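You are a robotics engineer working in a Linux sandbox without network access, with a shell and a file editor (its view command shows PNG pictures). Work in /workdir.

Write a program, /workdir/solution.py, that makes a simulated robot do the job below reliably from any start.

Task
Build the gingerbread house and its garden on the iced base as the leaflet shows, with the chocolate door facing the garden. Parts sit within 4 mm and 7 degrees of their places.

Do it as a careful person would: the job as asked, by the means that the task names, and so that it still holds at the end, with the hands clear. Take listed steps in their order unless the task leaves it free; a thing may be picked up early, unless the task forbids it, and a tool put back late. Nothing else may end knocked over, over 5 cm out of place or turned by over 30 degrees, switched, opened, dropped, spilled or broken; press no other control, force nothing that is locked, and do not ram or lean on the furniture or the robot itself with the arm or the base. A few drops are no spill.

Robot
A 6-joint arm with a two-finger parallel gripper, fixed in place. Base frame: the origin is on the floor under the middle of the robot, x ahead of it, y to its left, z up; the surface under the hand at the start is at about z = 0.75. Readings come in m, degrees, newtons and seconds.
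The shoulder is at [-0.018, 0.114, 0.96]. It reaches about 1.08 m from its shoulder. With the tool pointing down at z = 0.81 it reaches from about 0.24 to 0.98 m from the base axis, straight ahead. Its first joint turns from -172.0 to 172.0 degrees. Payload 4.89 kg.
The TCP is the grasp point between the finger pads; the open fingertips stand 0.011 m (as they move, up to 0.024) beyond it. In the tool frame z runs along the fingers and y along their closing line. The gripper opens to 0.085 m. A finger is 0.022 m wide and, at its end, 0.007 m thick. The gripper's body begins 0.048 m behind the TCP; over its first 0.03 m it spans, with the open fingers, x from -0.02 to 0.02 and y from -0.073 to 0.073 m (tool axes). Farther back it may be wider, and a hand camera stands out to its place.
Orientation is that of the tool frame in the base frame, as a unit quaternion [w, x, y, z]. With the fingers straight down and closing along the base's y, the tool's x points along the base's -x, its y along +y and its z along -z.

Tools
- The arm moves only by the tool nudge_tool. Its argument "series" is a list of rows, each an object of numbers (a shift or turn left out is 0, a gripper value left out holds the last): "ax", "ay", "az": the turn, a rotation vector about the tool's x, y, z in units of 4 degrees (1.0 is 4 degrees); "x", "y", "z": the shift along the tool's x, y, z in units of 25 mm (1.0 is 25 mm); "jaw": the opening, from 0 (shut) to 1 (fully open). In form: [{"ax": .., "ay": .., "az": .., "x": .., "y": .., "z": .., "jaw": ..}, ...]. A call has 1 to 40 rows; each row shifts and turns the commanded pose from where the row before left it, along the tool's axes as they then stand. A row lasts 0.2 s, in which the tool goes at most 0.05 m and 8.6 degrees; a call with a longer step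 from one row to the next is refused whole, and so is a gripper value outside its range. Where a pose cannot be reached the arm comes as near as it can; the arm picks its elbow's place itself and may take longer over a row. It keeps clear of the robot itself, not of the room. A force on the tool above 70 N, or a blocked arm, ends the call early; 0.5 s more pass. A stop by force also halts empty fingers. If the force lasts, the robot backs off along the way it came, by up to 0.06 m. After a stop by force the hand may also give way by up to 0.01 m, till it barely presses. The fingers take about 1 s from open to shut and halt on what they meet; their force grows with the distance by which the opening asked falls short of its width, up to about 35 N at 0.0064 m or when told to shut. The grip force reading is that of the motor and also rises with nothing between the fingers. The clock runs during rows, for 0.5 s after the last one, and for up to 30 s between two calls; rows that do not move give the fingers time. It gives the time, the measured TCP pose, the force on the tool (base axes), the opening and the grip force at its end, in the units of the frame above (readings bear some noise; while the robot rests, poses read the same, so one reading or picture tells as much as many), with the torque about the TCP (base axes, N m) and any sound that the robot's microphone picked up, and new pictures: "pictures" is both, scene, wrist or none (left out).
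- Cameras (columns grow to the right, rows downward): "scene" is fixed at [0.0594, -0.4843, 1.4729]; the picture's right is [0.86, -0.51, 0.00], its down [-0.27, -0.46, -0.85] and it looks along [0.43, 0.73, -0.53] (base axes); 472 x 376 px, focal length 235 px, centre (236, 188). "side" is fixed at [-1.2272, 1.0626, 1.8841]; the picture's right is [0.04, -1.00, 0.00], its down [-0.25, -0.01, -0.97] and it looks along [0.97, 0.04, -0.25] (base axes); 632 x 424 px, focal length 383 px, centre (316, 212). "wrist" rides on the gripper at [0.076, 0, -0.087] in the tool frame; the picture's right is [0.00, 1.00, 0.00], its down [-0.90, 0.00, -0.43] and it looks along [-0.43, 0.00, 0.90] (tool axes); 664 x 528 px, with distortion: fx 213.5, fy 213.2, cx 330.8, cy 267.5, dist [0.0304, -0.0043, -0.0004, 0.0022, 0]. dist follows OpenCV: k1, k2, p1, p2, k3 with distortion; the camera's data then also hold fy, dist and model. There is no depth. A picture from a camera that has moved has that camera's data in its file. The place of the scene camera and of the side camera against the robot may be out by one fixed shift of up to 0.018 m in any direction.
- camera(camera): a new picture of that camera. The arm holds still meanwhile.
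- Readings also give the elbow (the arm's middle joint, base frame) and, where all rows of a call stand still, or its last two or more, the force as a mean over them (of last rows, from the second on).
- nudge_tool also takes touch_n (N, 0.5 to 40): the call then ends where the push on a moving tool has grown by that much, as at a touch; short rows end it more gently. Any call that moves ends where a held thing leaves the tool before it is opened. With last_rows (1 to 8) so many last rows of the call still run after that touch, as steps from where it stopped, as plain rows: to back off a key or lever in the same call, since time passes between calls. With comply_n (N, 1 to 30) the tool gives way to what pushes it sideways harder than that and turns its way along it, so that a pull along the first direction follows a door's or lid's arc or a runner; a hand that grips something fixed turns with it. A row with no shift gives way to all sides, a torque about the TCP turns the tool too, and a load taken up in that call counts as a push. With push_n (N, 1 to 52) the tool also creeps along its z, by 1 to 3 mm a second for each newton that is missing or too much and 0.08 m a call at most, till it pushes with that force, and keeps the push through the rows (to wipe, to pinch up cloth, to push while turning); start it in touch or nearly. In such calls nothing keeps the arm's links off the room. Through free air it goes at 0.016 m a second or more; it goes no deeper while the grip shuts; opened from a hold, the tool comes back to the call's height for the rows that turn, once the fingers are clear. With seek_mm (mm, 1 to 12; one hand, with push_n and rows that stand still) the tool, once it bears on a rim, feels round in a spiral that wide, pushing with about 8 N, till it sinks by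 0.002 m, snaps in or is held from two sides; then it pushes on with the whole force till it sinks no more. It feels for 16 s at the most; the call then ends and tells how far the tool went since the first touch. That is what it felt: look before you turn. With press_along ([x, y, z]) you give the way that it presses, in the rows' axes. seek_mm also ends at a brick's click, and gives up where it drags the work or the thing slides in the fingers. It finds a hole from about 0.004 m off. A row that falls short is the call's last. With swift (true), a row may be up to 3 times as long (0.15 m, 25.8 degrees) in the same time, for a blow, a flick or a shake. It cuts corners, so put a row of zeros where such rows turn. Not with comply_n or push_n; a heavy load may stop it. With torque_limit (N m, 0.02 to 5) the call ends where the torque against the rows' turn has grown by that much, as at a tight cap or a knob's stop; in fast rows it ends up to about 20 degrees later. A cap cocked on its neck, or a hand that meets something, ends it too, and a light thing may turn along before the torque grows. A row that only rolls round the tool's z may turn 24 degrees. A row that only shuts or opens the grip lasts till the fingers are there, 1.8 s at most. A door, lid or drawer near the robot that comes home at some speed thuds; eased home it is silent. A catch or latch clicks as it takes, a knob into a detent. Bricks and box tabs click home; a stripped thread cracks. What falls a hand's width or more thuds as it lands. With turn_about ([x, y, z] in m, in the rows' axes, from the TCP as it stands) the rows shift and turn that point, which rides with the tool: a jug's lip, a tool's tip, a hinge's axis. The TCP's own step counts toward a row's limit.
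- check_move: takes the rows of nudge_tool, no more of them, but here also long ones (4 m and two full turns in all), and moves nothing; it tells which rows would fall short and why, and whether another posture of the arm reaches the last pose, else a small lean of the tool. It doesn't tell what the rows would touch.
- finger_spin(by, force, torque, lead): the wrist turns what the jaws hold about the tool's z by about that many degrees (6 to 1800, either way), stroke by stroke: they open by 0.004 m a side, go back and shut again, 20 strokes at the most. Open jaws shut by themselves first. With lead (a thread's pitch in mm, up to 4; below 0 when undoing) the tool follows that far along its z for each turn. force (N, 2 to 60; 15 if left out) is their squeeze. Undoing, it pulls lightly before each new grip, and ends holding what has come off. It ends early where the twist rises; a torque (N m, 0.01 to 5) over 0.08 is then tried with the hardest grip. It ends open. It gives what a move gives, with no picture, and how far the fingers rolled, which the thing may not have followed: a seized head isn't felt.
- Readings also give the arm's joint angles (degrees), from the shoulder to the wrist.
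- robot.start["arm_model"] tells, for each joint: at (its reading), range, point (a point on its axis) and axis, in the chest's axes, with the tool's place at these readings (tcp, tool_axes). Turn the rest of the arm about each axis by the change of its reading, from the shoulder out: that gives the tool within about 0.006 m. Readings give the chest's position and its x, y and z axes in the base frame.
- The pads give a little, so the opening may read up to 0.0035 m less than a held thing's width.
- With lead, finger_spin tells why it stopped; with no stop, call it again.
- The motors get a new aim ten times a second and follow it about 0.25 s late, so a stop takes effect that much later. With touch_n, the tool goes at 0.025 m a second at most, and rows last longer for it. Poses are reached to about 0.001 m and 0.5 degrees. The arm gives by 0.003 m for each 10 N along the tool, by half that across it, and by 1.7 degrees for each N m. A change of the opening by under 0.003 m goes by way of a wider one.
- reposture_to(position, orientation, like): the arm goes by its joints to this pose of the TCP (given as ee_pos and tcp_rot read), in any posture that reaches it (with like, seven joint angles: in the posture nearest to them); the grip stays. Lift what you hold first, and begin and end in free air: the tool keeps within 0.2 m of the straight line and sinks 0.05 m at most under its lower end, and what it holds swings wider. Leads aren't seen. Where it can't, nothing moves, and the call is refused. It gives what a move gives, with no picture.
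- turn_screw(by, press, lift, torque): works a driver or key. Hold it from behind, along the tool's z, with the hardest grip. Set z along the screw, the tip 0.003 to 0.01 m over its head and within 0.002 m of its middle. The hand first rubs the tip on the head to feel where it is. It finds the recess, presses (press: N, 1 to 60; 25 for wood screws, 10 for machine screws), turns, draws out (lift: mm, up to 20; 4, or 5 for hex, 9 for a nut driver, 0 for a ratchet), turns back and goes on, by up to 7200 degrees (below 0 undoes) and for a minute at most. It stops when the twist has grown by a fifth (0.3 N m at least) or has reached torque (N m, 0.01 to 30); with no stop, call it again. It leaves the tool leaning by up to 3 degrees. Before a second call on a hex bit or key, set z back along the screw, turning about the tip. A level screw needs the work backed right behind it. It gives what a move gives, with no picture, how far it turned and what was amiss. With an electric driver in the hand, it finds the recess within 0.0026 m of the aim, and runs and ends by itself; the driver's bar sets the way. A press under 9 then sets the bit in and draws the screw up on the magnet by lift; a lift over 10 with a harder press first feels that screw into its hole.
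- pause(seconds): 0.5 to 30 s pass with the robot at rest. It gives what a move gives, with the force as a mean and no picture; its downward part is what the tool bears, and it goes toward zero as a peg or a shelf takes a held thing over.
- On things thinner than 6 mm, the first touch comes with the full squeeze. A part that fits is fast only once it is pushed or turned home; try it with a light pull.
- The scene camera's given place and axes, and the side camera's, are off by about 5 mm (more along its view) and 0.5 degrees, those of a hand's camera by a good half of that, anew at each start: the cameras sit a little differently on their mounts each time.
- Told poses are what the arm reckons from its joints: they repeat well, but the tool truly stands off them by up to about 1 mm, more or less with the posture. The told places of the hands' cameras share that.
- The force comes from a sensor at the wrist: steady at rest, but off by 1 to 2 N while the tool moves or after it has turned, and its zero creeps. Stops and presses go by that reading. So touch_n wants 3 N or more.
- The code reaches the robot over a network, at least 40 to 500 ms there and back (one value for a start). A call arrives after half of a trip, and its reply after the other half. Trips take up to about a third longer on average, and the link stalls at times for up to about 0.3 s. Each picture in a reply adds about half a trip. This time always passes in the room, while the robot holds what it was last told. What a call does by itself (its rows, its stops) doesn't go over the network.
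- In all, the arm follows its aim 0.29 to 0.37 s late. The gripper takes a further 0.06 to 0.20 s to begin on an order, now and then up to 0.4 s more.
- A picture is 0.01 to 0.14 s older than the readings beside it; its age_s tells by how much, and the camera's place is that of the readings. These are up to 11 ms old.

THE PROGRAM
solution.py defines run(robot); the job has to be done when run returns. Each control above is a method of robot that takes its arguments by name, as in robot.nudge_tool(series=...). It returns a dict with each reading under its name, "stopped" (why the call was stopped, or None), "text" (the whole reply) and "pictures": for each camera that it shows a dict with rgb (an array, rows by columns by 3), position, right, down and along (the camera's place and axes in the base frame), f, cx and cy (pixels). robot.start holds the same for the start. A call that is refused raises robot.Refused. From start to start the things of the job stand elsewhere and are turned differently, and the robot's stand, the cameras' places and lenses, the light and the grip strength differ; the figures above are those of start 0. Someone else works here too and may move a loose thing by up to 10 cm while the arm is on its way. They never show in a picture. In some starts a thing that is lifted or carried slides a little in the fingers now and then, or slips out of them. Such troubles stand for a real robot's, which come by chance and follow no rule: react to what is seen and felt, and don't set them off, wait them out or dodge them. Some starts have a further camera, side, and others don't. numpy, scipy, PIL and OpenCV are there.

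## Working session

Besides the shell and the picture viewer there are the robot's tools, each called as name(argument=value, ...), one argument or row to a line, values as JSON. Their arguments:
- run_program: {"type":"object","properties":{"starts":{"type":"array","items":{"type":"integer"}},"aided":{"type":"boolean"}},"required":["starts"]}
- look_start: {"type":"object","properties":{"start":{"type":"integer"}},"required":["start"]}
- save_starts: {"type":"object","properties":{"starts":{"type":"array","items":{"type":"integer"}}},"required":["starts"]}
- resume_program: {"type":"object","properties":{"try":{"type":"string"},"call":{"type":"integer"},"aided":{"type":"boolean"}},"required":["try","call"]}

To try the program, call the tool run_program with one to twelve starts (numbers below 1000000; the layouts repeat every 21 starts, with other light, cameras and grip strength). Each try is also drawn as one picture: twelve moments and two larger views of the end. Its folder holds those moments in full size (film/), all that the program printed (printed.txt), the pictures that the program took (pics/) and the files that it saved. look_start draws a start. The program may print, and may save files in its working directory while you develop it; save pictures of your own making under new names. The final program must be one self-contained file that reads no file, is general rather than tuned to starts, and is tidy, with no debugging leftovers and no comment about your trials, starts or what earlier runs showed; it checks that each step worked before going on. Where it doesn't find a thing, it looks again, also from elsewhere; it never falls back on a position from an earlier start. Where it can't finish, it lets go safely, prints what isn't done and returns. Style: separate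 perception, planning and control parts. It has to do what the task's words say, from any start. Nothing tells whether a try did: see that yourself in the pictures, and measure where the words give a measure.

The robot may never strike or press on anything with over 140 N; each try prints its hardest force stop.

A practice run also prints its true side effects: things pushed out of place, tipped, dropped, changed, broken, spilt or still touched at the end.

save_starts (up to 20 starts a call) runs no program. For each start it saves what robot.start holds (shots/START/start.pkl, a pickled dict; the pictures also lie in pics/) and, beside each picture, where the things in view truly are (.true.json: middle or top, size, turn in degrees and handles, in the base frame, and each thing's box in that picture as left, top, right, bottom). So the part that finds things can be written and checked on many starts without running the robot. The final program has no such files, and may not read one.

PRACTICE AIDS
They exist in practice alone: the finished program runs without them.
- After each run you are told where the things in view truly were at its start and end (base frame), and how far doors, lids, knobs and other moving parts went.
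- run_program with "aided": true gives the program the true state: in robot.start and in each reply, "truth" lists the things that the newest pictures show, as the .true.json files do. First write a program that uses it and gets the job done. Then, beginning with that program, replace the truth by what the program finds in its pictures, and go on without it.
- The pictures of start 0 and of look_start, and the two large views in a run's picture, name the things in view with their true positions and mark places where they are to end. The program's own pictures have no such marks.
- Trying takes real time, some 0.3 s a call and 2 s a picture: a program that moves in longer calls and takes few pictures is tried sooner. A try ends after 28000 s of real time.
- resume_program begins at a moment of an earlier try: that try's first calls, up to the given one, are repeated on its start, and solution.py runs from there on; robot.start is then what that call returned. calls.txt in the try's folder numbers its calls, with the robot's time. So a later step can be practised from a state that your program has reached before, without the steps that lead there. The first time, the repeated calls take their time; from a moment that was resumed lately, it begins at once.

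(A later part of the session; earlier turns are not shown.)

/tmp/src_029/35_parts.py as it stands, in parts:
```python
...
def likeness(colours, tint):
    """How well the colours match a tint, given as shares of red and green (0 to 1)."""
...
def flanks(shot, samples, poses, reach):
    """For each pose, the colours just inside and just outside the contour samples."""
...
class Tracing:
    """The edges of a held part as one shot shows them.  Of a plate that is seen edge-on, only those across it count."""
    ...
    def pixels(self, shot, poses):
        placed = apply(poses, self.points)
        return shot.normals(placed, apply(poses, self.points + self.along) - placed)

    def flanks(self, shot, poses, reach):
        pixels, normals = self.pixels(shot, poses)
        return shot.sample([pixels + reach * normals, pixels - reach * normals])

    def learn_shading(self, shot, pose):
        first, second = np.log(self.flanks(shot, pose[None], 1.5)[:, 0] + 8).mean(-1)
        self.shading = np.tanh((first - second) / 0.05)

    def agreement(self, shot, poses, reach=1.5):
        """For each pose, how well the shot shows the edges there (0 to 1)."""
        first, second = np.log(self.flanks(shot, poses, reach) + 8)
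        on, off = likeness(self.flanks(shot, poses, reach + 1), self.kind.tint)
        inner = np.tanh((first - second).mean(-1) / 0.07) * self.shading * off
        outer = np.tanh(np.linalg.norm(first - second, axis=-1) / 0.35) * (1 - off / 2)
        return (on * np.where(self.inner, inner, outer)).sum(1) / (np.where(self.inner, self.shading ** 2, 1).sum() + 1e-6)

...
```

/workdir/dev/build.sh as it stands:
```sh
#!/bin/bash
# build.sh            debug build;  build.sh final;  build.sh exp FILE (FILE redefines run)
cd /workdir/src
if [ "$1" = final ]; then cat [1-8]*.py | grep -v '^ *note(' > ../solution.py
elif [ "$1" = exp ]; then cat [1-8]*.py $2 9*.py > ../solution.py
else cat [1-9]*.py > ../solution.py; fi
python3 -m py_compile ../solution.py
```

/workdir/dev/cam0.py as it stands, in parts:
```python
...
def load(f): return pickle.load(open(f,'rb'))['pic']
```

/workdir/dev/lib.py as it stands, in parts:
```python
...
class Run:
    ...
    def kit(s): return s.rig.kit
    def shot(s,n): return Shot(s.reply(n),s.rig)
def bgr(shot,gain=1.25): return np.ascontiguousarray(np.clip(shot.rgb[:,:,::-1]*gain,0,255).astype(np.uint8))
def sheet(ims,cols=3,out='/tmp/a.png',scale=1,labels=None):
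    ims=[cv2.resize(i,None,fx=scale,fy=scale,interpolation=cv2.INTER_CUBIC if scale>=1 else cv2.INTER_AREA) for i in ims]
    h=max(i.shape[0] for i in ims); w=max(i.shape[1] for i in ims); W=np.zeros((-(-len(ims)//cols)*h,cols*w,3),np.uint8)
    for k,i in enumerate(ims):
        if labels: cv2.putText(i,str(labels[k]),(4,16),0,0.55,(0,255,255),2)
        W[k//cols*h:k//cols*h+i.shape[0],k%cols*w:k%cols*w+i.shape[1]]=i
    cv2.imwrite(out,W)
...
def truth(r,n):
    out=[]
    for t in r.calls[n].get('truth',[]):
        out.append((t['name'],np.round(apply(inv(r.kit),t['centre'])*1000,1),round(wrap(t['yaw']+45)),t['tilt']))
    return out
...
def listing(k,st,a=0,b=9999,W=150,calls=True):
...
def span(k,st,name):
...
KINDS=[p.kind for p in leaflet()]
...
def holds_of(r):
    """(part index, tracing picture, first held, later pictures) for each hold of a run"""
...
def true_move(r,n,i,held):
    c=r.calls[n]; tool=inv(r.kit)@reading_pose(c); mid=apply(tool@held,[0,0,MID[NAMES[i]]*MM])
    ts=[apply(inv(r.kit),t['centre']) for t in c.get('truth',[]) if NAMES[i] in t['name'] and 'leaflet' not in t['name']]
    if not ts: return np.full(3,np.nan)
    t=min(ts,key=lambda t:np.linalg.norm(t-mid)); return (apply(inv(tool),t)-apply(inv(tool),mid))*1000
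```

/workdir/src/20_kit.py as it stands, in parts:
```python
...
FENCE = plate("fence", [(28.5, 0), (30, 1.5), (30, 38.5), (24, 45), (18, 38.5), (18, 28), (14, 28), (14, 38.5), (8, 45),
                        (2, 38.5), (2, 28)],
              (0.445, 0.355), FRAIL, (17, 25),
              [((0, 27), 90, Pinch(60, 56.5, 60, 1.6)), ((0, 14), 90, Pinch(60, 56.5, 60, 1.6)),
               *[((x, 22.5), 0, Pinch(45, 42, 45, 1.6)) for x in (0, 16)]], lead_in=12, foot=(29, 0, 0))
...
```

```bash
cd /workdir/dev && ls ../runs | tail -8 && cat > /tmp/t.py <<'E'
from lib import *
for k,st in [(29,110)]:
    for a,b in span(k,st,'pop'):
        print('-----',k,st,a,b); listing(k,st,a,b,W=170)
    r=Run(k,st)
    for n in r.pics:
        if n>span(k,st,'pop')[0][0]:
            print(n,[ (t[1],t[3]) for t in truth(r,n) if 'pop' in t[0] and t[1][0]<100])
E
python3 - < /tmp/t.py
```

```text
027_start108
027_start110
028_start107
028_start109
028_start111
029_start106
029_start108
029_start110
----- 29 110 222 237
 #222 t561.9 n14 [ 94.95 -185.98 63.67] h-152 l44 F[-1.2, -1.7, -0.3] w0.0356 g0.2 PIC 
fit cake pop [ 103.06 -181.78  -6.02  27.44 -76.19  32.94] [-0.06 -0.09 0.34 -0.14 -0.00 -0.03] 0.927 grip 4 0.035 2.477 None
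 #223 t563.8 n3 [ 96.01 -185.77 56.67] h-152 l44 F[-1.1, -1.1, 0.4] w0.0356 g0.0 
 #224 t567.1 n12 [ 95.16 -186.06 8.97] h-152 l44 F[-0.1, -0.5, -0.7] w0.0356 g0.1 touch_n=4 
 #225 t568.3 n1 [ 95.16 -186.06 8.97] h-152 l44 F[0.1, -0.5, -0.9] w0.0224 g0.7 
 #226 t568.3 c [ 95.16 -186.06 8.97] h-152 l44 F[0.1, -0.5, -0.9] w0.0224 g0.7 PIC taken 
 #227 t570.3 n5 [ 95.37 -186.27 22.57] h-153 l44 F[0.1, -0.5, -0.9] w0.022 g0.1 PIC TRUE [ 1.40 -0.20  0.20] tilt 79 yaw -48
 #228 t574.3 n9 [ 74.60 -168.14 35.37] h-171 l39 F[0.4, -0.5, -0.3] w0.022 g0.5 PIC touch_n=5 TRUE [ 1.10 -0.30  0.30] tilt 76 yaw -60
 #229 t577.2 n10 [ 47.76 -143.50 45.47] h163 l35 F[-0.1, 0.6, -0.1] w0.022 g0.8 PIC touch_n=5 TRUE [ 0.70 -0.70  0.30] tilt 64 yaw -83
 #230 t580.0 n10 [ 20.21 -119.57 56.67] h137 l32 F[1.1, -0.1, -0.5] w0.022 g0.3 PIC touch_n=5 TRUE [ 0.50 -0.40  0.40] tilt 46 yaw -116
 #231 t582.9 n10 [ -6.28 -95.57 65.67] h111 l33 F[-0.1, 0.2, -1.2] w0.022 g0.6 PIC touch_n=5 TRUE [ 0.50  0.10  0.10] tilt 24 yaw -148
 #232 t586.0 n11 [-34.39 -71.07 66.67] h84 l37 F[0.6, 0.5, 0.2] w0.022 g0.5 PIC touch_n=5 TRUE [ 0.20  0.50  0.70] tilt 0 yaw -169
  register [-0.22 0.06 0.28 -0.07 -0.02 0.01] 0.978
 #233 t587.9 n4 [-34.46 -71.14 63.77] h84 l37 F[0.1, 0.2, 0.7] w0.022 g1.2 
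  align 0 [-0.26 -0.06 -0.41] 0.27
 #234 t590.1 n7 [-34.53 -71.07 57.37] h84 l37 F[0.4, 0.7, -0.7] w0.022 g0.1 PIC touch_n=5 TRUE [ 0.00  0.40  0.40] tilt 1 yaw -169
  seated [ 0.01 -0.23 7.70 -0.12 0.13 0.18] [-0.10 -0.34 7.70 -0.10 -0.34 7.70] True
 #235 t592.4 n7 [-34.18 -70.86 49.97] h84 l37 F[-0.4, 0.0, 0.8] w0.022 g1.1 PIC touch_n=5 TRUE [-0.10  0.30 -1.30] tilt 0 yaw -169
  follow 0.49 [-0.76 0.22 -1.08 -0.00 -0.00 -0.00] 0.84
  seated [-0.21 0.17 1.64 -0.12 0.13 0.18] [-0.32 0.07 1.64 -0.32 0.07 1.64] True
 #236 t594.6 n1 [-34.32 -70.86 49.87] h84 l37 F[0.1, -0.2, -0.1] w0.03 g0.1 
 #237 t596.8 n7 [ -26.23 -102.48 93.57] h84 l37 F[-0.4, -0.1, -0.6] w0.03 g0.0 PIC 
  inspect [-1.94 -0.32 0.24 -0.00 -0.00 0.00] 1.0
===== cake pop
----- 29 110 238 253
 #238 t605.0 n27 [164.44 -15.37 63.77] h-47 l44 F[-0.3, -0.5, -1.7] w0.0348 g0.0 PIC 
fit cake pop [158.15 -8.88 -6.02 88.90 -38.80 106.70] [-0.06 -0.10 0.33 -0.09 0.00 -0.02] 0.963 grip 7 0.035 1.612 None
 #239 t606.9 n3 [164.09 -15.44 57.17] h-47 l44 F[-0.4, -0.1, -1.2] w0.0348 g0.1 
 #240 t610.2 n12 [163.88 -15.37 8.27] h-47 l44 F[0.2, -0.1, -0.3] w0.0348 g0.1 touch_n=4 
 #241 t612.4 n1 [163.88 -15.51 8.27] h-47 l44 F[0.0, -0.2, -0.6] w0.0216 g0.1 stopped in row 1: the held thing left the tool; the commanded pose is now the measured o 
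 #242 t612.4 c [163.88 -15.51 8.27] h-47 l44 F[0.0, -0.2, -0.6] w0.0216 g0.1 PIC taken 
 #243 t614.5 n5 [164.58 -15.51 22.97] h-47 l44 F[0.6, 0.3, -1.1] w0.0216 g0.1 PIC TRUE [ 1.10  0.50  0.40] tilt 79 yaw 170
 #244 t618.7 n10 [172.45 -57.10 35.07] h-21 l40 F[0.2, 0.4, 0.5] w0.0216 g0.1 PIC touch_n=5 TRUE [ 0.70  0.70  0.60] tilt 72 yaw -154
 #245 t621.8 n11 [161.60 -90.39 51.27] h12 l36 F[0.0, -0.1, 0.9] w0.0216 g0.0 PIC touch_n=5 TRUE [ 0.40  0.70  0.50] tilt 56 yaw -134
 #246 t625.1 n12 [121.78 -98.33 62.77] h48 l33 F[0.3, 0.2, -0.2] w0.0216 g0.3 PIC touch_n=5 TRUE [-0.10  0.10  0.50] tilt 32 yaw -112
 #247 t628.5 n10 [ 77.03 -87.46 75.07] h73 l34 F[-0.3, -0.4, 0.0] w0.0216 g0.0 PIC touch_n=5 TRUE [-0.10 -0.00  0.20] tilt 13 yaw -95
 #248 t632.6 n10 [ 36.32 -70.87 66.87] h90 l36 F[-0.3, -0.1, 0.7] w0.0216 g0.4 PIC touch_n=5 TRUE [-0.50 -0.30  0.30] tilt 0 yaw -82
  register [-0.40 -0.05 0.29 -0.06 0.00 -0.02] 0.968
 #249 t634.4 n4 [ 35.47 -70.59 63.87] h90 l35 F[-1.0, 0.2, 0.8] w0.0216 g0.1 
  align 0 [-0.14 0.02 -0.16] 0.139
 #250 t636.6 n7 [ 35.47 -70.44 57.27] h90 l36 F[0.6, 0.2, 0.4] w0.0216 g0.2 PIC touch_n=5 TRUE [ 0.10  0.20  0.40] tilt 0 yaw -82
  seated [-0.08 -0.14 7.76 -0.01 0.22 0.15] [-0.28 -0.14 7.76 -0.28 -0.14 7.76] True
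 #251 t638.9 n7 [ 35.75 -70.59 49.97] h90 l36 F[0.1, 0.3, 0.1] w0.0216 g0.3 PIC touch_n=5 TRUE [-0.80  0.50 -0.60] tilt 0 yaw -82
  follow 0.5 [-0.69 0.00 -0.97 0.00 0.00 0.00] 0.75
  seated [ 0.05 0.14 1.65 -0.02 0.25 0.15] [-0.16 0.13 1.65 -0.16 0.13 1.65] True
 #252 t641.2 n1 [ 35.68 -70.52 50.07] h90 l35 F[-0.2, -0.1, -0.1] w0.0304 g0.1 
 #253 t643.5 n7 [ 35.68 -70.52 105.27] h90 l35 F[-0.3, -0.3, -0.6] w0.0308 g0.0 PIC 
  inspect [-0.71 3.47 0.01 0.00 -0.00 -0.00] 0.771
===== fence
226 []
227 []
228 [(array([  96.60, -151.80,   15.80]), 76)]
229 [(array([  66.90, -127.80,   22.80]), 64)]
230 [(array([  34.40, -105.10,   29.80]), 46)]
231 [(array([  0.50, -82.40,  35.80]), 24)]
232 [(array([-36.90, -57.60,  35.80]), 0)]
234 [(array([-36.90, -57.60,  26.80]), 1)]
235 [(array([-36.20, -58.30,  20.80]), 0)]
237 [(array([-35.50, -57.60,  20.80]), 0)]
238 [(array([-35.50, -57.60,  20.80]), 0)]
242 [(array([-35.50, -57.60,  20.80]), 0)]
243 [(array([-35.50, -57.60,  20.80]), 0)]
244 [(array([-35.50, -57.60,  20.80]), 0)]
245 []
246 [(array([-35.50, -57.60,  20.80]), 0)]
247 [(array([ 72.70, -75.40,  44.80]), 13), (array([-35.50, -57.60,  20.80]), 0)]
248 [(array([ 36.60, -57.70,  36.80]), 0), (array([-35.50, -57.60,  20.80]), 0)]
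250 [(array([ 35.20, -57.70,  26.80]), 0), (array([-35.50, -57.60,  20.80]), 0)]
251 [(array([ 35.20, -57.70,  20.80]), 0), (array([-35.50, -57.60,  20.80]), 0)]
253 [(array([ 38.00, -57.70,  20.80]), 5), (array([-35.50, -57.60,  20.80]), 0)]
254 []
260 []
261 []
262 []
263 []
264 []
265 [(array([ 38.70, -58.40,  20.80]), 5)]
266 [(array([ 38.70, -58.40,  20.80]), 5)]
267 [(array([ 38.70, -58.40,  20.80]), 5)]
268 [(array([ 38.70, -58.40,  20.80]), 5), (array([-35.50, -57.60,  20.80]), 0)]
269 [(array([ 38.70, -58.40,  20.80]), 5), (array([-35.50, -57.60,  20.80]), 0)]
270 [(array([ 38.70, -58.40,  20.80]), 5), (array([-35.50, -57.60,  20.80]), 0)]
271 [(array([ 38.70, -58.40,  20.80]), 5), (array([-35.50, -57.60,  20.80]), 0)]
272 [(array([ 38.70, -58.40,  20.80]), 5), (array([-35.50, -57.60,  20.80]), 0)]
273 [(array([ 38.70, -58.40,  20.80]), 5), (array([-35.50, -57.60,  20.80]), 0)]
274 [(array([ 38.70, -58.40,  20.80]), 5), (array([-35.50, -57.60,  20.80]), 0)]
275 [(array([-35.50, -57.60,  20.80]), 0)]
280 [(array([-35.50, -57.60,  20.80]), 0)]
281 [(array([-35.50, -57.60,  20.80]), 0)]
282 [(array([-35.50, -57.60,  20.80]), 0)]
289 [(array([-35.50, -57.60,  20.80]), 0)]
290 [(array([-35.50, -57.60,  20.80]), 0)]
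292 [(array([-35.50, -57.60,  20.80]), 0)]
293 []
303 []
304 []
305 []
306 []
307 [(array([ 38.70, -58.40,  20.80]), 7)]
308 [(array([ 38.70, -58.40,  20.80]), 7)]
309 [(array([ 38.70, -58.40,  20.80]), 7), (array([-35.50, -57.60,  20.80]), 0)]
310 [(array([ 38.70, -58.40,  20.80]), 7), (array([-35.50, -57.60,  20.80]), 0)]
311 [(array([ 38.70, -58.40,  20.80]), 7)]
312 [(array([ 38.70, -58.40,  20.80]), 7), (array([-35.50, -57.60,  20.80]), 0)]
313 []
314 [(array([ 38.70, -58.40,  20.80]), 7)]
315 []
316 [(array([ 38.70, -58.40,  20.80]), 7)]
317 [(array([ 38.70, -58.40,  20.80]), 7)]
323 [(array([ 38.70, -58.40,  20.80]), 7)]
324 [(array([ 39.40, -59.10,  20.80]), 8)]
326 [(array([ 39.40, -59.10,  20.80]), 8)]
```

```bash
cd /workdir/dev && python3 - <<'E'
import json,glob
seen={}
for f in glob.glob('../shots/*/pics/*.true.json')+glob.glob('../shots/*/*.true.json'):
    d=json.load(open(f))
    for t in (d if isinstance(d,list) else d.get('things',d.get('truth',[]))):
        seen.setdefault(t['name'],[]).append(t)
for k,v in seen.items():
    print(k,len(v),{a:b for a,b in v[0].items() if a not in('name',)})
    if 'pop' in k: print(sorted({(t['centre'][2],t.get('tilt'),tuple(t['size'])) for t in v}))
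E
cat > /tmp/t.py <<'E'
from lib import *
for k,sts in [(25,None),(28,None),(29,None)]:
  for d in sorted(glob.glob('/workdir/runs/%03d_*'%k)):
    r=Run(d); print(d[-12:],'kit z',round(r.kit[2,3]*1000,2))
    last={}
    for n in r.pics:
        for name,p,yaw,tilt in truth(r,n):
            if 'pop' in name and abs(abs(p[0])-36)<6 and abs(p[1]+58)<6 and p[2]<22:
                s=np.sign(p[0]); v=(tuple(p),tilt)
                if last.get(s)!=v: print('  ',n,p,tilt, 'carried' if r.calls[n]['carried'] in (9,10) else '')
                last[s]=v
E
python3 - < /tmp/t.py
```

```text
gingerbread wall 112 {'centre': [0.481, 0.53, 0.794], 'size': [0.125, 0.008, 0.073], 'yaw': -135.0, 'tilt': 0, 'foot_top_z': [0.758, 0.831]}
door gable 56 {'centre': [0.413, 0.599, 0.808], 'size': [0.125, 0.011, 0.101], 'yaw': -135.0, 'tilt': 0, 'foot_top_z': [0.758, 0.859]}
roof panel 112 {'centre': [0.354, 0.424, 0.772], 'size': [0.092, 0.136, 0.028], 'yaw': 135.0, 'tilt': 0, 'foot_top_z': [0.758, 0.786]}
biscuit tree 112 {'centre': [0.735, 0.276, 0.799], 'size': [0.052, 0.008, 0.082], 'yaw': -135.0, 'tilt': 0, 'foot_top_z': [0.758, 0.84], 'box': [513, 299, 560, 333]}
biscuit fence 112 {'centre': [0.803, 0.209, 0.78], 'size': [0.06, 0.008, 0.045], 'yaw': -135.0, 'tilt': 0, 'foot_top_z': [0.758, 0.803], 'box': [463, 320, 494, 352]}
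cake pop 106 {'centre': [0.806, 0.336, 0.763], 'size': [0.024, 0.024, 0.062], 'yaw': -21.0, 'tilt': 70, 'foot_top_z': [0.741, 0.785], 'box': [523, 326, 544, 338]}
[(0.761, 89, (0.024, 0.024, 0.062)), (0.762, 89, (0.024, 0.024, 0.062)), (0.763, 70, (0.024, 0.024, 0.062)), (0.764, 74, (0.024, 0.024, 0.062)), (0.765, 76, (0.024, 0.024, 0.062)), (0.766, 78, (0.024, 0.024, 0.062)), (0.766, 79, (0.024, 0.024, 0.062)), (0.772, 98, (0.024, 0.024, 0.062)), (0.773, 100, (0.024, 0.024, 0.062)), (0.791, 0, (0.024, 0.024, 0.062))]
plain gable 56 {'centre': [0.378, 0.633, 0.808], 'size': [0.125, 0.008, 0.101], 'yaw': -135.0, 'tilt': 0, 'foot_top_z': [0.758, 0.859]}
candy stick 56 {'centre': [0.654, 0.095, 0.77], 'size': [0.012, 0.012, 0.13], 'yaw': 45.0, 'tilt': 90, 'foot_top_z': [0.764, 0.776], 'box': [402, 240, 470, 292]}
iced base 38 {'centre': [0.569, 0.223, 0.767], 'size': [0.24, 0.25, 0.018], 'yaw': -45.0, 'tilt': 0, 'foot_top_z': [0.758, 0.776], 'box': [87, 245, 270, 372]}
grey pastry board 35 {'centre': [0.661, 0.244, 0.761], 'size': [0.76, 0.34, 0.022], 'yaw': -45.0, 'tilt': 0, 'foot_top_z': [0.75, 0.772], 'box': [240, -8, 681, 411]}
gingerbread leaflet 6 {'centre': [0.692, 0.508, 0.883], 'size': [0.42, 0.193, 0.265], 'yaw': -52.0, 'tilt': 0, 'foot_top_z': [0.75, 1.015], 'box': [318, 207, 681, 542]}
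025_start106 kit z 776.14
025_start107 kit z 775.68
025_start108 kit z 775.0
025_start109 kit z 775.89
025_start110 kit z 775.22
025_start111 kit z 776.15
   307 [-36.60 -58.80  18.80] 1 carried
   309 [-38.70 -59.50  18.80] 4 
   340 [-39.40 -58.80  18.80] 6 
028_start107 kit z 775.74
   93 [-35.20 -57.90  20.30] 0 carried
   95 [-35.90 -57.20  20.30] 0 
   107 [ 35.50 -57.90  20.30] 0 carried
028_start109 kit z 775.6
   68 [-36.00 -57.30  20.40] 0 carried
   70 [-35.30 -59.50  20.40] 4 
   96 [ 36.20 -57.30  20.40] 1 carried
   98 [ 36.20 -57.30  20.40] 0 
   138 [-36.00 -60.20  20.40] 4 
028_start111 kit z 775.98
   63 [-35.20 -58.80  20.00] 2 carried
   65 [-35.90 -58.10  20.00] 0 
   88 [ 36.20 -57.90  20.00] 1 carried
   90 [ 36.20 -57.90  20.00] 0 
029_start106 kit z 776.07
   340 [-36.40 -57.90  19.90] 0 carried
   355 [ 36.40 -58.60  19.90] 1 carried
   357 [ 35.70 -57.90  19.90] 0 
029_start108 kit z 775.09
   240 [-36.20 -57.90  20.90] 1 carried
   242 [-36.20 -57.90  20.90] 0 
   256 [ 34.50 -57.70  20.90] 0 carried
029_start110 kit z 775.23
   235 [-36.20 -58.30  20.80] 0 carried
   237 [-35.50 -57.60  20.80] 0 
   251 [ 35.20 -57.70  20.80] 0 carried
   253 [ 38.00 -57.70  20.80] 5 
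   265 [ 38.70 -58.40  20.80] 5 
   307 [ 38.70 -58.40  20.80] 7 
   324 [ 39.40 -59.10  20.80] 8 
```

```bash
cd /workdir/dev && cat > /tmp/t.py <<'E'
from lib import *
listing(25,111,303,309,W=150); print()
listing(28,109,63,70,W=150); print()
listing(28,109,92,98,W=150); print()
listing(28,111,58,65,W=150)
E
python3 - < /tmp/t.py; cat drop.sh; cat brief.sh
```

```text
 #303 t680.2 n33 [-35.72 -72.79 74.35] h90 l44 F[2.6, -2.9, 2.8] w0.0196 g2.6 
 #304 t681.9 n4 [-36.14 -73.50 64.25] h90 l43 F[2.6, -1.9, 2.5] w0.0196 g2.6 PIC TRUE [ 0.90  0.60  0.70] tilt 1 yaw 171
  follow 0.7 [ 0.19 0.05 -0.13 -0.00 -0.00 -0.00] 0.73 0.237
  register [ 0.24 -0.35 0.07 0.01 -0.06 0.00] 229
 #305 t684.2 n4 [-35.79 -72.58 62.35] h90 l43 F[2.2, -2.2, 2.9] w0.0196 g2.4 
 #306 t685.9 n4 [-35.72 -72.93 61.35] h90 l43 F[2.9, -2.2, 2.4] w0.0196 g2.3 
  align 1 [ 0.18 0.12 -0.49] 0.217
 #307 t689.3 n12 [-36.21 -73.57 47.75] h90 l43 F[-1.0, -0.2, 2.6] w0.0196 g3.0 PIC touch_n=5 TRUE [ 0.50  0.40  0.40] tilt 1 yaw 171
  follow 0.4 [-0.30 0.03 -0.96 -0.00 -0.00 -0.00] 0.73 1.011
  seated [ 0.28 -0.45 0.45 0.18 -0.07 0.25] [ 0.35 -0.29 0.45 0.35 -0.29 0.45]
 #308 t691.2 n1 [-36.21 -73.71 46.75] h90 l43 F[-0.9, -0.4, 0.5] w0.0304 g0.1 
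 #309 t693.3 n6 [-35.93 -73.71 90.95] h90 l43 F[-0.6, -0.8, 0.0] w0.0304 g0.1 PIC 
  inspect [ 0.44 -0.50 -0.72 0.00 0.00 -0.00] 0.985 0.312
  inspect [-0.50 -4.28 0.23 -0.00 -0.00 0.00] 4.315 0.875
===== cake pop

 #63 t161.9 n13 [-27.20 -66.39 66.10] h135 l36 F[2.0, 0.5, 0.1] w0.0208 g1.8 PIC touch_n=5 TRUE [ 0.10 -0.10  0.70] tilt 0 yaw -145
  follow 0.7 [-0.06 0.01 -0.07 -0.00 0.00 0.00] 0.7
  register [ 0.03 -0.10 0.39 0.06 -0.02 0.01] 0.979
 #64 t164.1 n4 [-28.05 -67.38 63.80] h135 l35 F[2.4, 0.5, 0.4] w0.0208 g2.0 
 #65 t165.6 n4 [-26.71 -67.45 63.60] h135 l35 F[2.2, 1.0, 0.2] w0.0208 g1.8 
 #66 t167.1 n4 [-27.48 -66.67 63.90] h135 l35 F[1.9, 0.6, 0.3] w0.0208 g3.2 
  align 2 [-0.12 0.17 -0.02] 0.206
 #67 t169.2 n7 [-27.48 -66.53 57.90] h135 l36 F[-0.1, -0.2, 0.2] w0.0208 g2.6 PIC touch_n=5 TRUE [ 0.10 -0.40  0.40] tilt 0 yaw -145
  seated [-0.38 0.11 8.48 0.11 -0.05 -0.02] [-0.34 0.21 8.48 -0.34 0.21 8.48] True
 #68 t171.3 n7 [-27.34 -66.53 50.80] h135 l36 F[-0.4, 0.3, 0.2] w0.0208 g3.1 PIC touch_n=5 TRUE [-0.00 -0.30  0.40] tilt 0 yaw -145
  follow 0.65 [-0.29 -0.01 -0.39 -0.00 0.00 -0.00] 0.64
  seated [-0.29 0.21 1.39 0.12 -0.02 -0.02] [-0.27 0.31 1.39 -0.27 0.31 1.39] True
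 #69 t173.0 n1 [-27.84 -65.76 50.60] h135 l35 F[0.1, -0.1, -0.3] w0.0304 g0.0 
 #70 t175.0 n7 [-28.40 -65.19 104.50] h135 l36 F[0.3, 0.3, -0.9] w0.0304 g0.0 PIC 
  inspect [ 0.20 -2.17 -0.00 0.00 0.00 -0.00] 0.896
===== cake pop

 #92 t231.6 n14 [ 38.28 -68.79 66.40] h105 l35 F[-2.4, -0.3, -1.0] w0.0223 g1.2 PIC touch_n=5 TRUE [ 0.50 -0.90  0.10] tilt 2 yaw 111
  follow 0.61 [-0.28 0.01 -0.39 0.00 0.00 0.00] 0.55
  register [-0.10 0.11 0.22 -0.02 -0.01 -0.00] 0.983
 #93 t233.8 n4 [ 39.27 -70.20 64.40] h105 l35 F[-2.5, -0.2, -0.7] w0.0223 g1.0 
 #94 t235.3 n4 [ 38.84 -69.21 64.50] h105 l35 F[-2.4, 0.3, -0.7] w0.0223 g1.1 
  align 1 [-0.12 0.14 0.07] 0.179
 #95 t237.3 n7 [ 38.77 -69.28 57.80] h105 l35 F[0.1, 0.1, 0.2] w0.0223 g0.6 PIC touch_n=5 TRUE [-0.30 -0.50 -0.10] tilt 1 yaw 111
  follow 0.59 [-0.34 0.00 -0.47 0.00 -0.00 0.00] 0.53
  seated [-0.25 -0.18 7.90 0.14 -0.02 0.20] [-0.23 -0.07 7.90 -0.23 -0.07 7.90] True
 #96 t239.9 n7 [ 38.70 -69.35 50.90] h105 l35 F[0.2, 0.1, -0.1] w0.0223 g0.9 PIC touch_n=5 TRUE [-0.30 -0.60  0.00] tilt 1 yaw 111
  follow 0.49 [-0.49 0.00 -0.68 0.00 0.00 0.00] 0.54
  seated [-0.20 -0.27 0.99 0.14 -0.04 0.20] [-0.17 -0.14 0.99 -0.17 -0.14 0.99] True
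 #97 t241.5 n1 [ 38.63 -69.28 50.90] h105 l35 F[0.0, -0.1, -0.3] w0.03 g0.1 
 #98 t243.6 n7 [ 38.70 -69.50 105.60] h105 l35 F[0.0, -0.2, -0.5] w0.03 g0.1 PIC 
  inspect [-2.45 0.48 0.01 0.00 -0.00 -0.00] 0.979
===== fence

 #58 t153.1 n10 [ 4.63 -88.41 65.22] h126 l31 F[0.6, -1.1, 0.5] w0.0221 g0.6 PIC touch_n=5 TRUE [ 1.00 -0.00  0.10] tilt 27 yaw -163
 #59 t156.4 n11 [-27.80 -69.81 64.42] h149 l48 F[0.9, 0.5, -0.3] w0.0221 g0.2 PIC touch_n=5 TRUE [ 0.70  0.70  0.60] tilt 1 yaw -144
  register [ 0.17 -0.28 0.33 0.04 -0.07 -0.00] 0.966
 #60 t158.4 n4 [-28.43 -70.59 61.42] h149 l48 F[0.6, 0.2, -0.1] w0.0221 g0.4 
 #61 t160.2 n4 [-27.66 -69.95 62.02] h149 l48 F[0.9, 0.2, -0.2] w0.0221 g0.2 
  align 1 [ 0.11 0.13 0.03] 0.168
 #62 t162.5 n7 [-27.02 -70.45 55.22] h149 l48 F[-0.1, 0.4, 0.1] w0.0221 g0.9 PIC touch_n=5 TRUE [ 0.60  0.70  0.50] tilt 1 yaw -144
  seated [ 0.73 0.54 7.76 -0.11 0.05 0.17] [ 0.69 0.45 7.76 0.69 0.45 7.76] True
 #63 t165.0 n7 [-26.95 -70.52 47.82] h149 l48 F[-0.1, 0.1, 0.4] w0.0221 g0.4 PIC touch_n=5 TRUE [-0.30  0.20 -0.40] tilt 2 yaw -143
  follow 0.52 [-0.67 -0.36 -0.72 0.00 0.00 0.00] 0.69
  seated [ 0.82 0.53 0.37 -0.12 0.07 0.17] [ 0.76 0.43 0.37 0.76 0.43 0.37] True
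 #64 t167.3 n1 [-26.88 -70.45 47.82] h149 l48 F[-0.3, -0.1, 0.2] w0.0299 g0.0 
 #65 t169.7 n7 [ -9.76 -106.83 85.12] h149 l48 F[0.3, -0.2, 0.0] w0.0299 g0.1 PIC 
  inspect [-2.88 -0.07 0.33 0.00 0.00 -0.00] 0.958
===== cake pop
#!/bin/bash
sed "s/__ONLY__/$1/; s/__DROP__/$2/" /workdir/dev/exp_drop.py > /tmp/exp.py; /workdir/dev/build.sh exp /tmp/exp.py
#!/bin/bash
# brief.sh RUN [START]: one line a part, with troubles
for d in /workdir/runs/$(printf %03d $1)_start${2:-*}; do echo "## $d"; python3 - $d <<'P'
import sys,re
n=0; cur=''
for l in open(sys.argv[1]+'/log.txt'):
    l=l.rstrip()
    if l.startswith('  #'):
        n=int(l.split()[0][1:])
        if 'left the tool' in l: cur+=f' L#{n}'
        if 'crash' in l: cur+=f' CRASH#{n}'
        if 'thud' in l: cur+=f' THUD#{n}'
    elif l.startswith('====='): print(cur); cur=l[6:]+f'#{n+1}:'
    elif l.startswith('fit'): cur+=' fit(%s,g%s%s)'%(re.search(r'\] ([\d.]+) grip',l)[1][:4],re.search(r'grip (\d+)',l)[1],'' if l.endswith('None') else 'D')
    elif l.startswith('   align'): cur+=' a'+l.split()[1]
    elif l.startswith('trouble') or l.startswith('TROUBLE'): cur+=f' [#{n} {l.split(" ",1)[1][:36]}]'
    elif l.startswith('search'): cur+=' search(%s)'%l.split()[-1][:4]
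    elif l.startswith('door'): cur+=' door(%s)'%l.split()[-1][:4]
    elif l.startswith('   landing'): cur+=' land'
    elif l.startswith('   inspect'): cur+=' i'+l.split()[-1][:4]
    elif l.startswith('real time'): cur+=' | '+l[:32]
    elif l.startswith('Traceback'): cur+=' TRACEBACK'
print(cur)
P
done
```

```bash
cd /workdir/dev && cat ed.py; cat > /tmp/t.py <<'E'
from lib import *
ims=[];labs=[]
for k,st in [(29,106),(29,108),(29,110),(28,107),(28,109),(28,111)]:
    r=Run(k,st)
    for i,n0,held,pics in holds_of(r):
        if i<11: continue
        sh=r.shot(n0); tr=Tracing(sh,KINDS[i],held)
        sup=[]
        for n in [n0]+pics:
            s=r.shot(n); a=tr.agreement(s,(s.tool@held)[None])[0]; sup.append(round(float(a),2))
            if a>0.5: tr.learn_shading(s,s.tool@held)
        print(k,st,i,n0,len(tr.points),int(tr.inner.sum()),sup)
        if st in (106,107) :
            for n in (n0,pics[len(pics)//2],pics[-1]):
                s=r.shot(n); box=(290,225,375,300); im=cv2.resize(bgr(s,1.3)[box[1]:box[3],box[0]:box[2]],None,fx=5,fy=5,interpolation=cv2.INTER_CUBIC)
                px,_=tr.pixels(s,(s.tool@held)[None])
                for u,inn in zip((px[0]-box[:2]+0.5)*5-0.5,tr.inner): cv2.circle(im,tuple(np.round(u).astype(int)),1,(0,255,255) if inn else (255,255,0),-1)
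                ims.append(im); labs.append(f'{st} {n}')
                print(px[0].min(0),px[0].max(0))
sheet(ims,3,labels=labs)
E
python3 - < /tmp/t.py
```

```text
import re
def sub(f,a,b,count=1):
    s=open('/workdir/src/'+f).read()
    assert s.count(a)>=1,(f,a[:60])
    assert count==0 or s.count(a)==count,(f,a[:60],s.count(a))
    open('/workdir/src/'+f,'w').write(s.replace(a,b))
def swap(f,start,end,new):
    """replace from the line that begins with start up to (not including) end"""
    s=open('/workdir/src/'+f).read()
    assert s.count(start)==1,(f,start,s.count(start))
    i=s.index(start); j=len(s) if end is None else s.index(end,i+len(start))
    open('/workdir/src/'+f,'w').write(s[:i]+new+s[j:])
29 106 11 369 39 26 [0.97, 0.71, 0.87, 0.84, 0.82, 0.87, 0.9, 0.86, 0.89, 0.81, 0.85, 0.89, 0.91, 0.9, 0.9, 0.73, 0.84, 0.9, 0.77]
[ 329.51  248.26] [ 339.89  365.26]
[ 329.51  248.26] [ 339.89  365.26]
[ 329.51  248.26] [ 339.89  365.26]
29 106 12 408 38 21 [0.98, 0.9, 0.83, 0.93, 0.9, 0.87, 0.9, 0.91, 0.91, 0.94, 0.91, 0.96, 0.95, 0.85, 0.9, 0.93, 0.81]
[ 329.53  250.08] [ 339.88  366.73]
[ 329.53  250.08] [ 339.88  366.73]
[ 329.53  250.08] [ 339.88  366.73]
29 108 11 263 42 18 [0.95, 0.84, 0.81, 0.78, 0.86, 0.83, 0.8, 0.78, 0.77, 0.77, 0.82, 0.8, 0.79, 0.73, 0.69, 0.61, 0.79, 0.63]
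29 108 12 289 40 23 [0.97, 0.78, 0.89, 0.89, 0.88, 0.79, 0.87, 0.8, 0.86, 0.84, 0.84, 0.86, 0.86, 0.84, 0.78, 0.86, 0.72]
29 110 11 260 40 16 [0.97, 0.82, 0.87, 0.82, 0.8, 0.81, 0.73, 0.8, 0.74, 0.81, 0.81, 0.71, 0.7, 0.76, 0.61, 0.42, 0.42, 0.34, 0.41, 0.46, 0.4]
29 110 12 303 39 18 [0.95, 0.84, 0.86, 0.89, 0.89, 0.71, 0.82, 0.89, 0.83, 0.8, 0.82, 0.85, 0.83, 0.9, 0.81, 0.88, 0.72]
28 107 11 114 26 4 [0.97, 0.97, 0.98, 0.95, 0.91, 0.95, 0.95, 0.97, 0.95, 0.84, 0.87]
[ 329.93  250.55] [ 339.55  336.31]
[ 329.93  250.55] [ 339.55  336.31]
[ 329.93  250.55] [ 339.55  336.31]
28 107 11 135 43 35 [0.98, 0.96, 0.97, 0.94, 0.98, 0.98, 0.99, 1.0, 0.94, 0.98, 1.0, 0.91]
[ 329.79  249.31] [ 339.86  364.19]
[ 329.79  249.31] [ 339.86  364.19]
[ 329.79  249.31] [ 339.86  364.19]
28 107 12 164 40 25 [0.97, 0.78, 0.88, 0.93, 0.91, 0.86, 0.9, 0.92, 0.91, 0.77, 0.85, 0.86, 0.94, 0.86, 0.87, 0.96, 0.81]
[ 329.80  249.44] [ 339.84  364.17]
[ 329.80  249.44] [ 339.84  364.17]
[ 329.80  249.44] [ 339.84  364.17]
28 109 11 105 24 4 [0.94, 1.0, 0.84, 0.97, 0.51, 0.48, 0.91, 0.61, 0.5, 0.88, 0.6]
28 109 11 135 43 35 [0.99, 0.97, 0.91, 0.89, 0.87, 0.95, 0.98, 0.89, 0.92, 0.94, 0.99, 0.86]
28 109 12 161 38 19 [0.95, 0.78, 0.83, 0.93, 0.93, 0.92, 0.89, 0.84, 0.78, 0.82, 0.88, 0.93, 0.73, 0.72, 0.81, 0.85, 0.74]
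28 111 11 96 26 5 [0.99, 0.98, 0.97, 1.0, 1.0, 0.94, 0.95, 1.0, 1.0, 0.79, 0.89]
28 111 11 120 43 35 [0.98, 0.95, 0.96, 0.95, 0.96, 0.98, 0.98, 1.0, 0.98, 0.91, 0.99, 0.86]
28 111 12 149 43 21 [0.96, 0.86, 0.91, 0.91, 0.83, 0.82, 0.83, 0.88, 0.84, 0.79, 0.81, 0.89, 0.92, 0.86, 0.86, 0.88, 0.79]
```

```bash
cd /workdir/dev && cat > /tmp/t.py <<'E'
from lib import *
r=Run(29,110); ims=[];labs=[]
i,n0,held,pics=[h for h in holds_of(r) if h[0]==11][0]
tr=Tracing(r.shot(n0),FENCE,held)
for n in (n0,pics[3],pics[12],pics[14],pics[16],pics[-1]):
    s=r.shot(n); box=(310,235,360,380); im=cv2.resize(bgr(s,1.3)[box[1]:box[3],box[0]:box[2]],None,fx=5,fy=5,interpolation=cv2.INTER_CUBIC)
    px,_=tr.pixels(s,(s.tool@held)[None])
    for u,inn in zip((px[0]-box[:2]+0.5)*5-0.5,tr.inner): cv2.circle(im,tuple(np.round(u).astype(int)),1,(0,255,255) if inn else (255,255,0),-1)
    ims.append(im); labs.append(f'{n}')
    on,off=likeness(tr.flanks(s,(s.tool@held)[None],2.5)[:,0],FENCE.tint)
    c=tr.flanks(s,(s.tool@held)[None],2.5)[0,0]
    print(n,true_move(r,n,11,held),'on',on.mean().round(2),'shares',(c/c.sum(1,keepdims=True)).mean(0).round(3)*1000,c.mean(0))
sheet(ims,6,labels=labs)
listing(29,110,pics[11],pics[-1]+2,W=130)
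E
python3 - < /tmp/t.py
```

```text
260 [-0.20  0.59 -1.27] on 1.0 shares [ 455.00  352.00  192.00] [ 72.95  58.59  34.95]
264 [ 0.08  0.29 -1.07] on 1.0 shares [ 434.00  351.00  215.00] [ 105.87   86.06   53.28]
273 [-0.06  1.35 -0.47] on 1.0 shares [ 451.00  354.00  195.00] [ 69.06  54.92  31.44]
275 [ 0.38  0.60 -0.37] on 1.0 shares [ 442.00  352.00  206.00] [ 96.89  77.93  47.05]
281 [ 0.31  0.80 -1.17] on 0.9 shares [ 439.00  352.00  209.00] [ 84.45  68.79  43.03]
290 [-0.25  0.59 -0.67] on 0.9 shares [ 434.00  351.00  215.00] [ 94.86  78.60  51.83]
 #272 t686.3 n6 [ 26.08 -117.53 47.37] h20 l0 F[-0.3, -0.1, -0.4] w0.008 g2.1 PIC touch_n=5 TRUE [-0.00  1.20 -0.60] tilt 0 yaw -160
 #273 t688.9 n6 [ -5.17 -117.77 47.47] h13 l0 F[-0.1, -0.4, 0.1] w0.008 g1.9 PIC touch_n=5 TRUE [-0.10  1.30 -0.50] tilt 0 yaw -167
 #274 t691.4 n6 [ -35.71 -113.78 48.07] h7 l0 F[-0.3, 0.7, -0.6] w0.008 g2.0 PIC touch_n=5 TRUE [ 0.70  0.40 -0.90] tilt 0 yaw -173
  follow 0.61 [ 0.01 0.00 0.02 0.00 -0.00 -0.00] 0.61
  follow 0.61 [ 0.00 0.00 0.05 0.00 -0.00 -0.00] 0.61
 #275 t695.2 n7 [ -62.29 -103.42 46.57] h0 l0 F[0.0, -0.1, -0.6] w0.008 g2.7 PIC touch_n=5 TRUE [ 0.40  0.60 -0.40] tilt 0 yaw -180
  follow 0.42 [ 0.00 -0.00 -0.00 0.00 0.00 -0.00] 0.42
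  follow 0.42 [ 0.15 0.00 -0.15 0.00 0.10 -0.00] 0.42
  register [ 0.39 0.05 -0.07 0.00 -0.01 -0.05] 0.902
 #276 t697.9 n4 [ -62.22 -103.21 44.27] h0 l0 F[0.0, -0.3, -0.3] w0.008 g2.1 
 #277 t699.5 n4 [ -61.93 -102.36 43.87] h0 l0 F[-0.3, -0.3, -0.3] w0.008 g1.8 
 #278 t701.1 n4 [ -61.93 -102.36 43.37] h0 l0 F[-0.1, 0.1, 0.4] w0.008 g2.4 
 #279 t702.7 n4 [ -61.72 -102.86 44.87] h0 l0 F[-0.4, 0.5, 0.1] w0.008 g2.3 
  align 3 [ 0.27 -0.09 0.78] 0.3
 #280 t705.0 n7 [ -61.72 -103.00 37.87] h0 l0 F[0.2, -0.4, 0.3] w0.008 g1.8 PIC touch_n=5 TRUE [ 0.20  0.90 -1.10] tilt 0 yaw -180
  follow 0.42 [ 0.00 -0.00 -0.00 0.00 0.00 -0.00] 0.42
  follow 0.42 [ 1.13 -0.00 -1.15 0.00 0.87 -0.00] 0.4
  seated [ 0.26 -0.19 8.28 -0.10 -0.06 0.08] [ 0.26 -0.14 8.31 0.26 -0.23 8.25] True
 #281 t708.5 n7 [ -61.65 -102.93 30.77] h0 l0 F[0.1, 0.1, -0.5] w0.008 g2.2 PIC touch_n=5 TRUE [ 0.30  0.80 -1.20] tilt 0 yaw -180
  follow 0.34 [ 0.00 0.00 0.03 0.00 0.00 -0.00] 0.34
  follow 0.34 [-1.74 -0.00 1.82 0.00 -1.22 -0.00] 0.45
  seated [ 0.33 -0.10 1.18 -0.08 -0.05 0.09] [ 0.33 -0.05 1.21 0.33 -0.15 1.15] False
 #282 t711.3 n4 [ -61.86 -102.72 48.07] h0 l0 F[0.0, 0.5, -1.5] w0.008 g2.4 PIC TRUE [ 0.10  0.60 -0.90] tilt 0 yaw -180
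  follow 0.41 [ 0.00 -0.00 -0.00 0.00 0.00 -0.00] 0.41
  follow 0.41 [ 0.12 0.00 -0.13 0.00 0.07 -0.00] 0.41
  register [ 0.32 0.38 -0.20 -0.00 -0.01 -0.04] 0.94
 #283 t714.2 n4 [ -61.72 -102.86 44.07] h0 l0 F[0.3, 0.1, -0.4] w0.008 g2.4 
 #284 t715.8 n4 [ -61.72 -102.86 43.57] h0 l0 F[0.4, -0.4, -0.4] w0.008 g2.3 
 #285 t717.4 n4 [ -62.29 -102.15 44.27] h0 l0 F[-0.3, -0.1, -0.5] w0.008 g1.9 
 #286 t719.0 n4 [ -60.94 -102.08 44.07] h0 l0 F[0.3, 0.2, -0.9] w0.008 g1.8 
 #287 t720.7 n4 [ -61.72 -103.57 43.67] h0 l0 F[0.2, 0.1, -1.0] w0.008 g2.2 
 #288 t722.3 n4 [ -61.79 -102.93 44.17] h0 l0 F[0.2, 0.2, -0.9] w0.008 g1.9 
  align 5 [-0.24 -0.17 0.20] 0.306
 #289 t724.5 n7 [ -61.79 -102.79 37.17] h0 l0 F[-0.5, -0.3, 0.5] w0.008 g2.2 PIC touch_n=5 TRUE [ 0.10  0.50 -0.80] tilt 0 yaw -180
  follow 0.46 [ 0.02 -0.00 0.08 0.00 -0.00 -0.00] 0.46
  follow 0.46 [ 0.64 -0.00 -0.61 0.00 0.38 -0.00] 0.46
  seated [ 0.08 0.06 7.70 0.37 0.17 0.08] [ 0.08 0.10 7.62 0.08 0.02 7.79] True
 #290 t728.0 n7 [ -62.15 -102.86 30.27] h0 l0 F[-0.2, -0.4, 2.0] w0.008 g1.8 PIC touch_n=5 TRUE [-0.20  0.60 -0.70] tilt 0 yaw -180
  follow 0.4 [-0.01 0.00 -0.16 0.00 0.00 -0.00] 0.41
  follow 0.4 [-2.37 -0.00 2.49 0.00 -1.98 -0.00] 0.54
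  seated [-0.28 -0.03 0.80 0.35 0.17 0.07] [-0.28 0.01 0.72 -0.28 -0.06 0.89] True
 #291 t730.6 n1 [ -62.15 -102.86 30.27] h0 l0 F[-0.1, 0.0, 0.5] w0.0149 g0.0 
 #292 t732.8 n7 [ -61.93 -102.79 85.47] h0 l0 F[0.2, -0.1, -0.9] w0.0149 g0.1 PIC 
  inspect [ 0.26 0.10 0.22 -0.13 0.26 0.44] 0.802
===== fence
```

View /tmp/a.png

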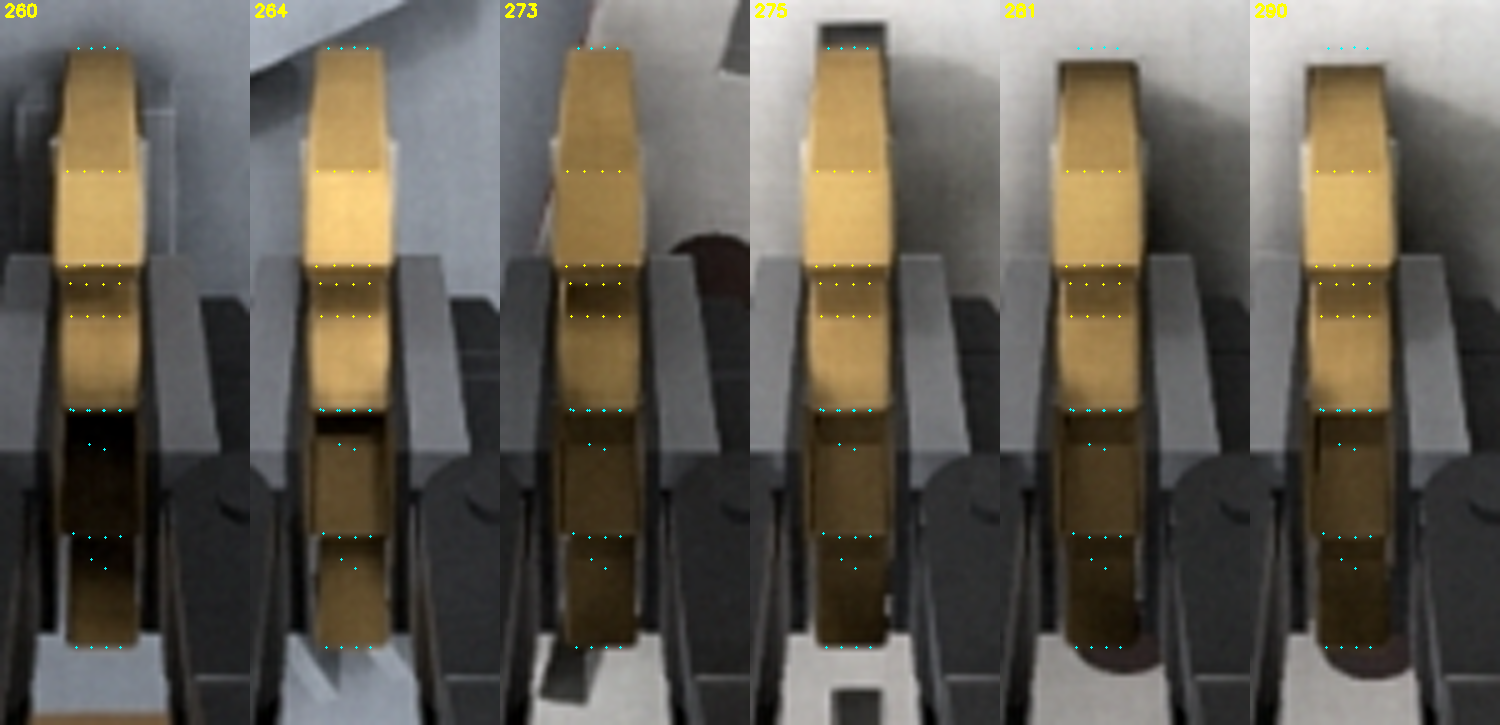

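```bash
cd /workdir/dev && cat ev_follow.py; nproc
```

```text
from lib import *
import lib
lib.note=lambda *a:None
def ev(k,st,kinds,verbose=False,chain=False):
    r=Run(k,st); out=[]
    for i,n,held,later in holds_of(r):
        kind=KINDS[i]
        if kind not in kinds or not later: continue
        if kind in PLATES and abs(held[1,1])<0.9: continue
        tr=Tracing(r.shot(n),kind,held); base=None; h=held; mid=[0,0,MID[NAMES[i]]*MM]
        tm=[true_move(r,m,i,held) for m in later]
        for m,t in zip(later,tm):
            s=r.shot(m); h0=h if chain else held; t0=time.time(); h,sup=tr.follow(s,h0); t0=time.time()-t0
            est=(apply(h,mid)-apply(held,mid))*1000; tilt=angle_between((s.tool@h)[:3,2],[0,0,1])
            th=true_held(r,m); tt=th[1] if th else np.nan
            e=est-t; bad=abs(e[0])>2.2 or abs(e[2])>2.2 or abs(tilt-tt)>2
            out.append((h is not h0,sup,bad,t0))
            if verbose and (bad or sup<0.6 or verbose>1): print(k,st,NAMES[i],n,m,'N',len(tr.points),'sup %.2f'%sup,'est',est.round(1),'%.1f'%tilt,'true',t.round(1),tt,'BAD' if bad else '', 'upd' if h is not h0 else '')
    o=np.array(out,float)
    if len(o): print('##',k,st,'n',len(o),'updated',int(o[:,0].sum()),'bad',int(o[:,2].sum()),'sup q10 %.2f'%np.quantile(o[:,1],.1),'t %.2f'%o[:,3].mean())
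if __name__=='__main__':
    kinds={'P':PLATES,'p':(POP,),'r':(ROOF,),'c':(CANDY,)}[sys.argv[1]]
    for a in sys.argv[2:]:
        k,st=a.split('/'); ev(int(k),int(st),kinds,int(os.environ.get('V',1)),True)
2
```

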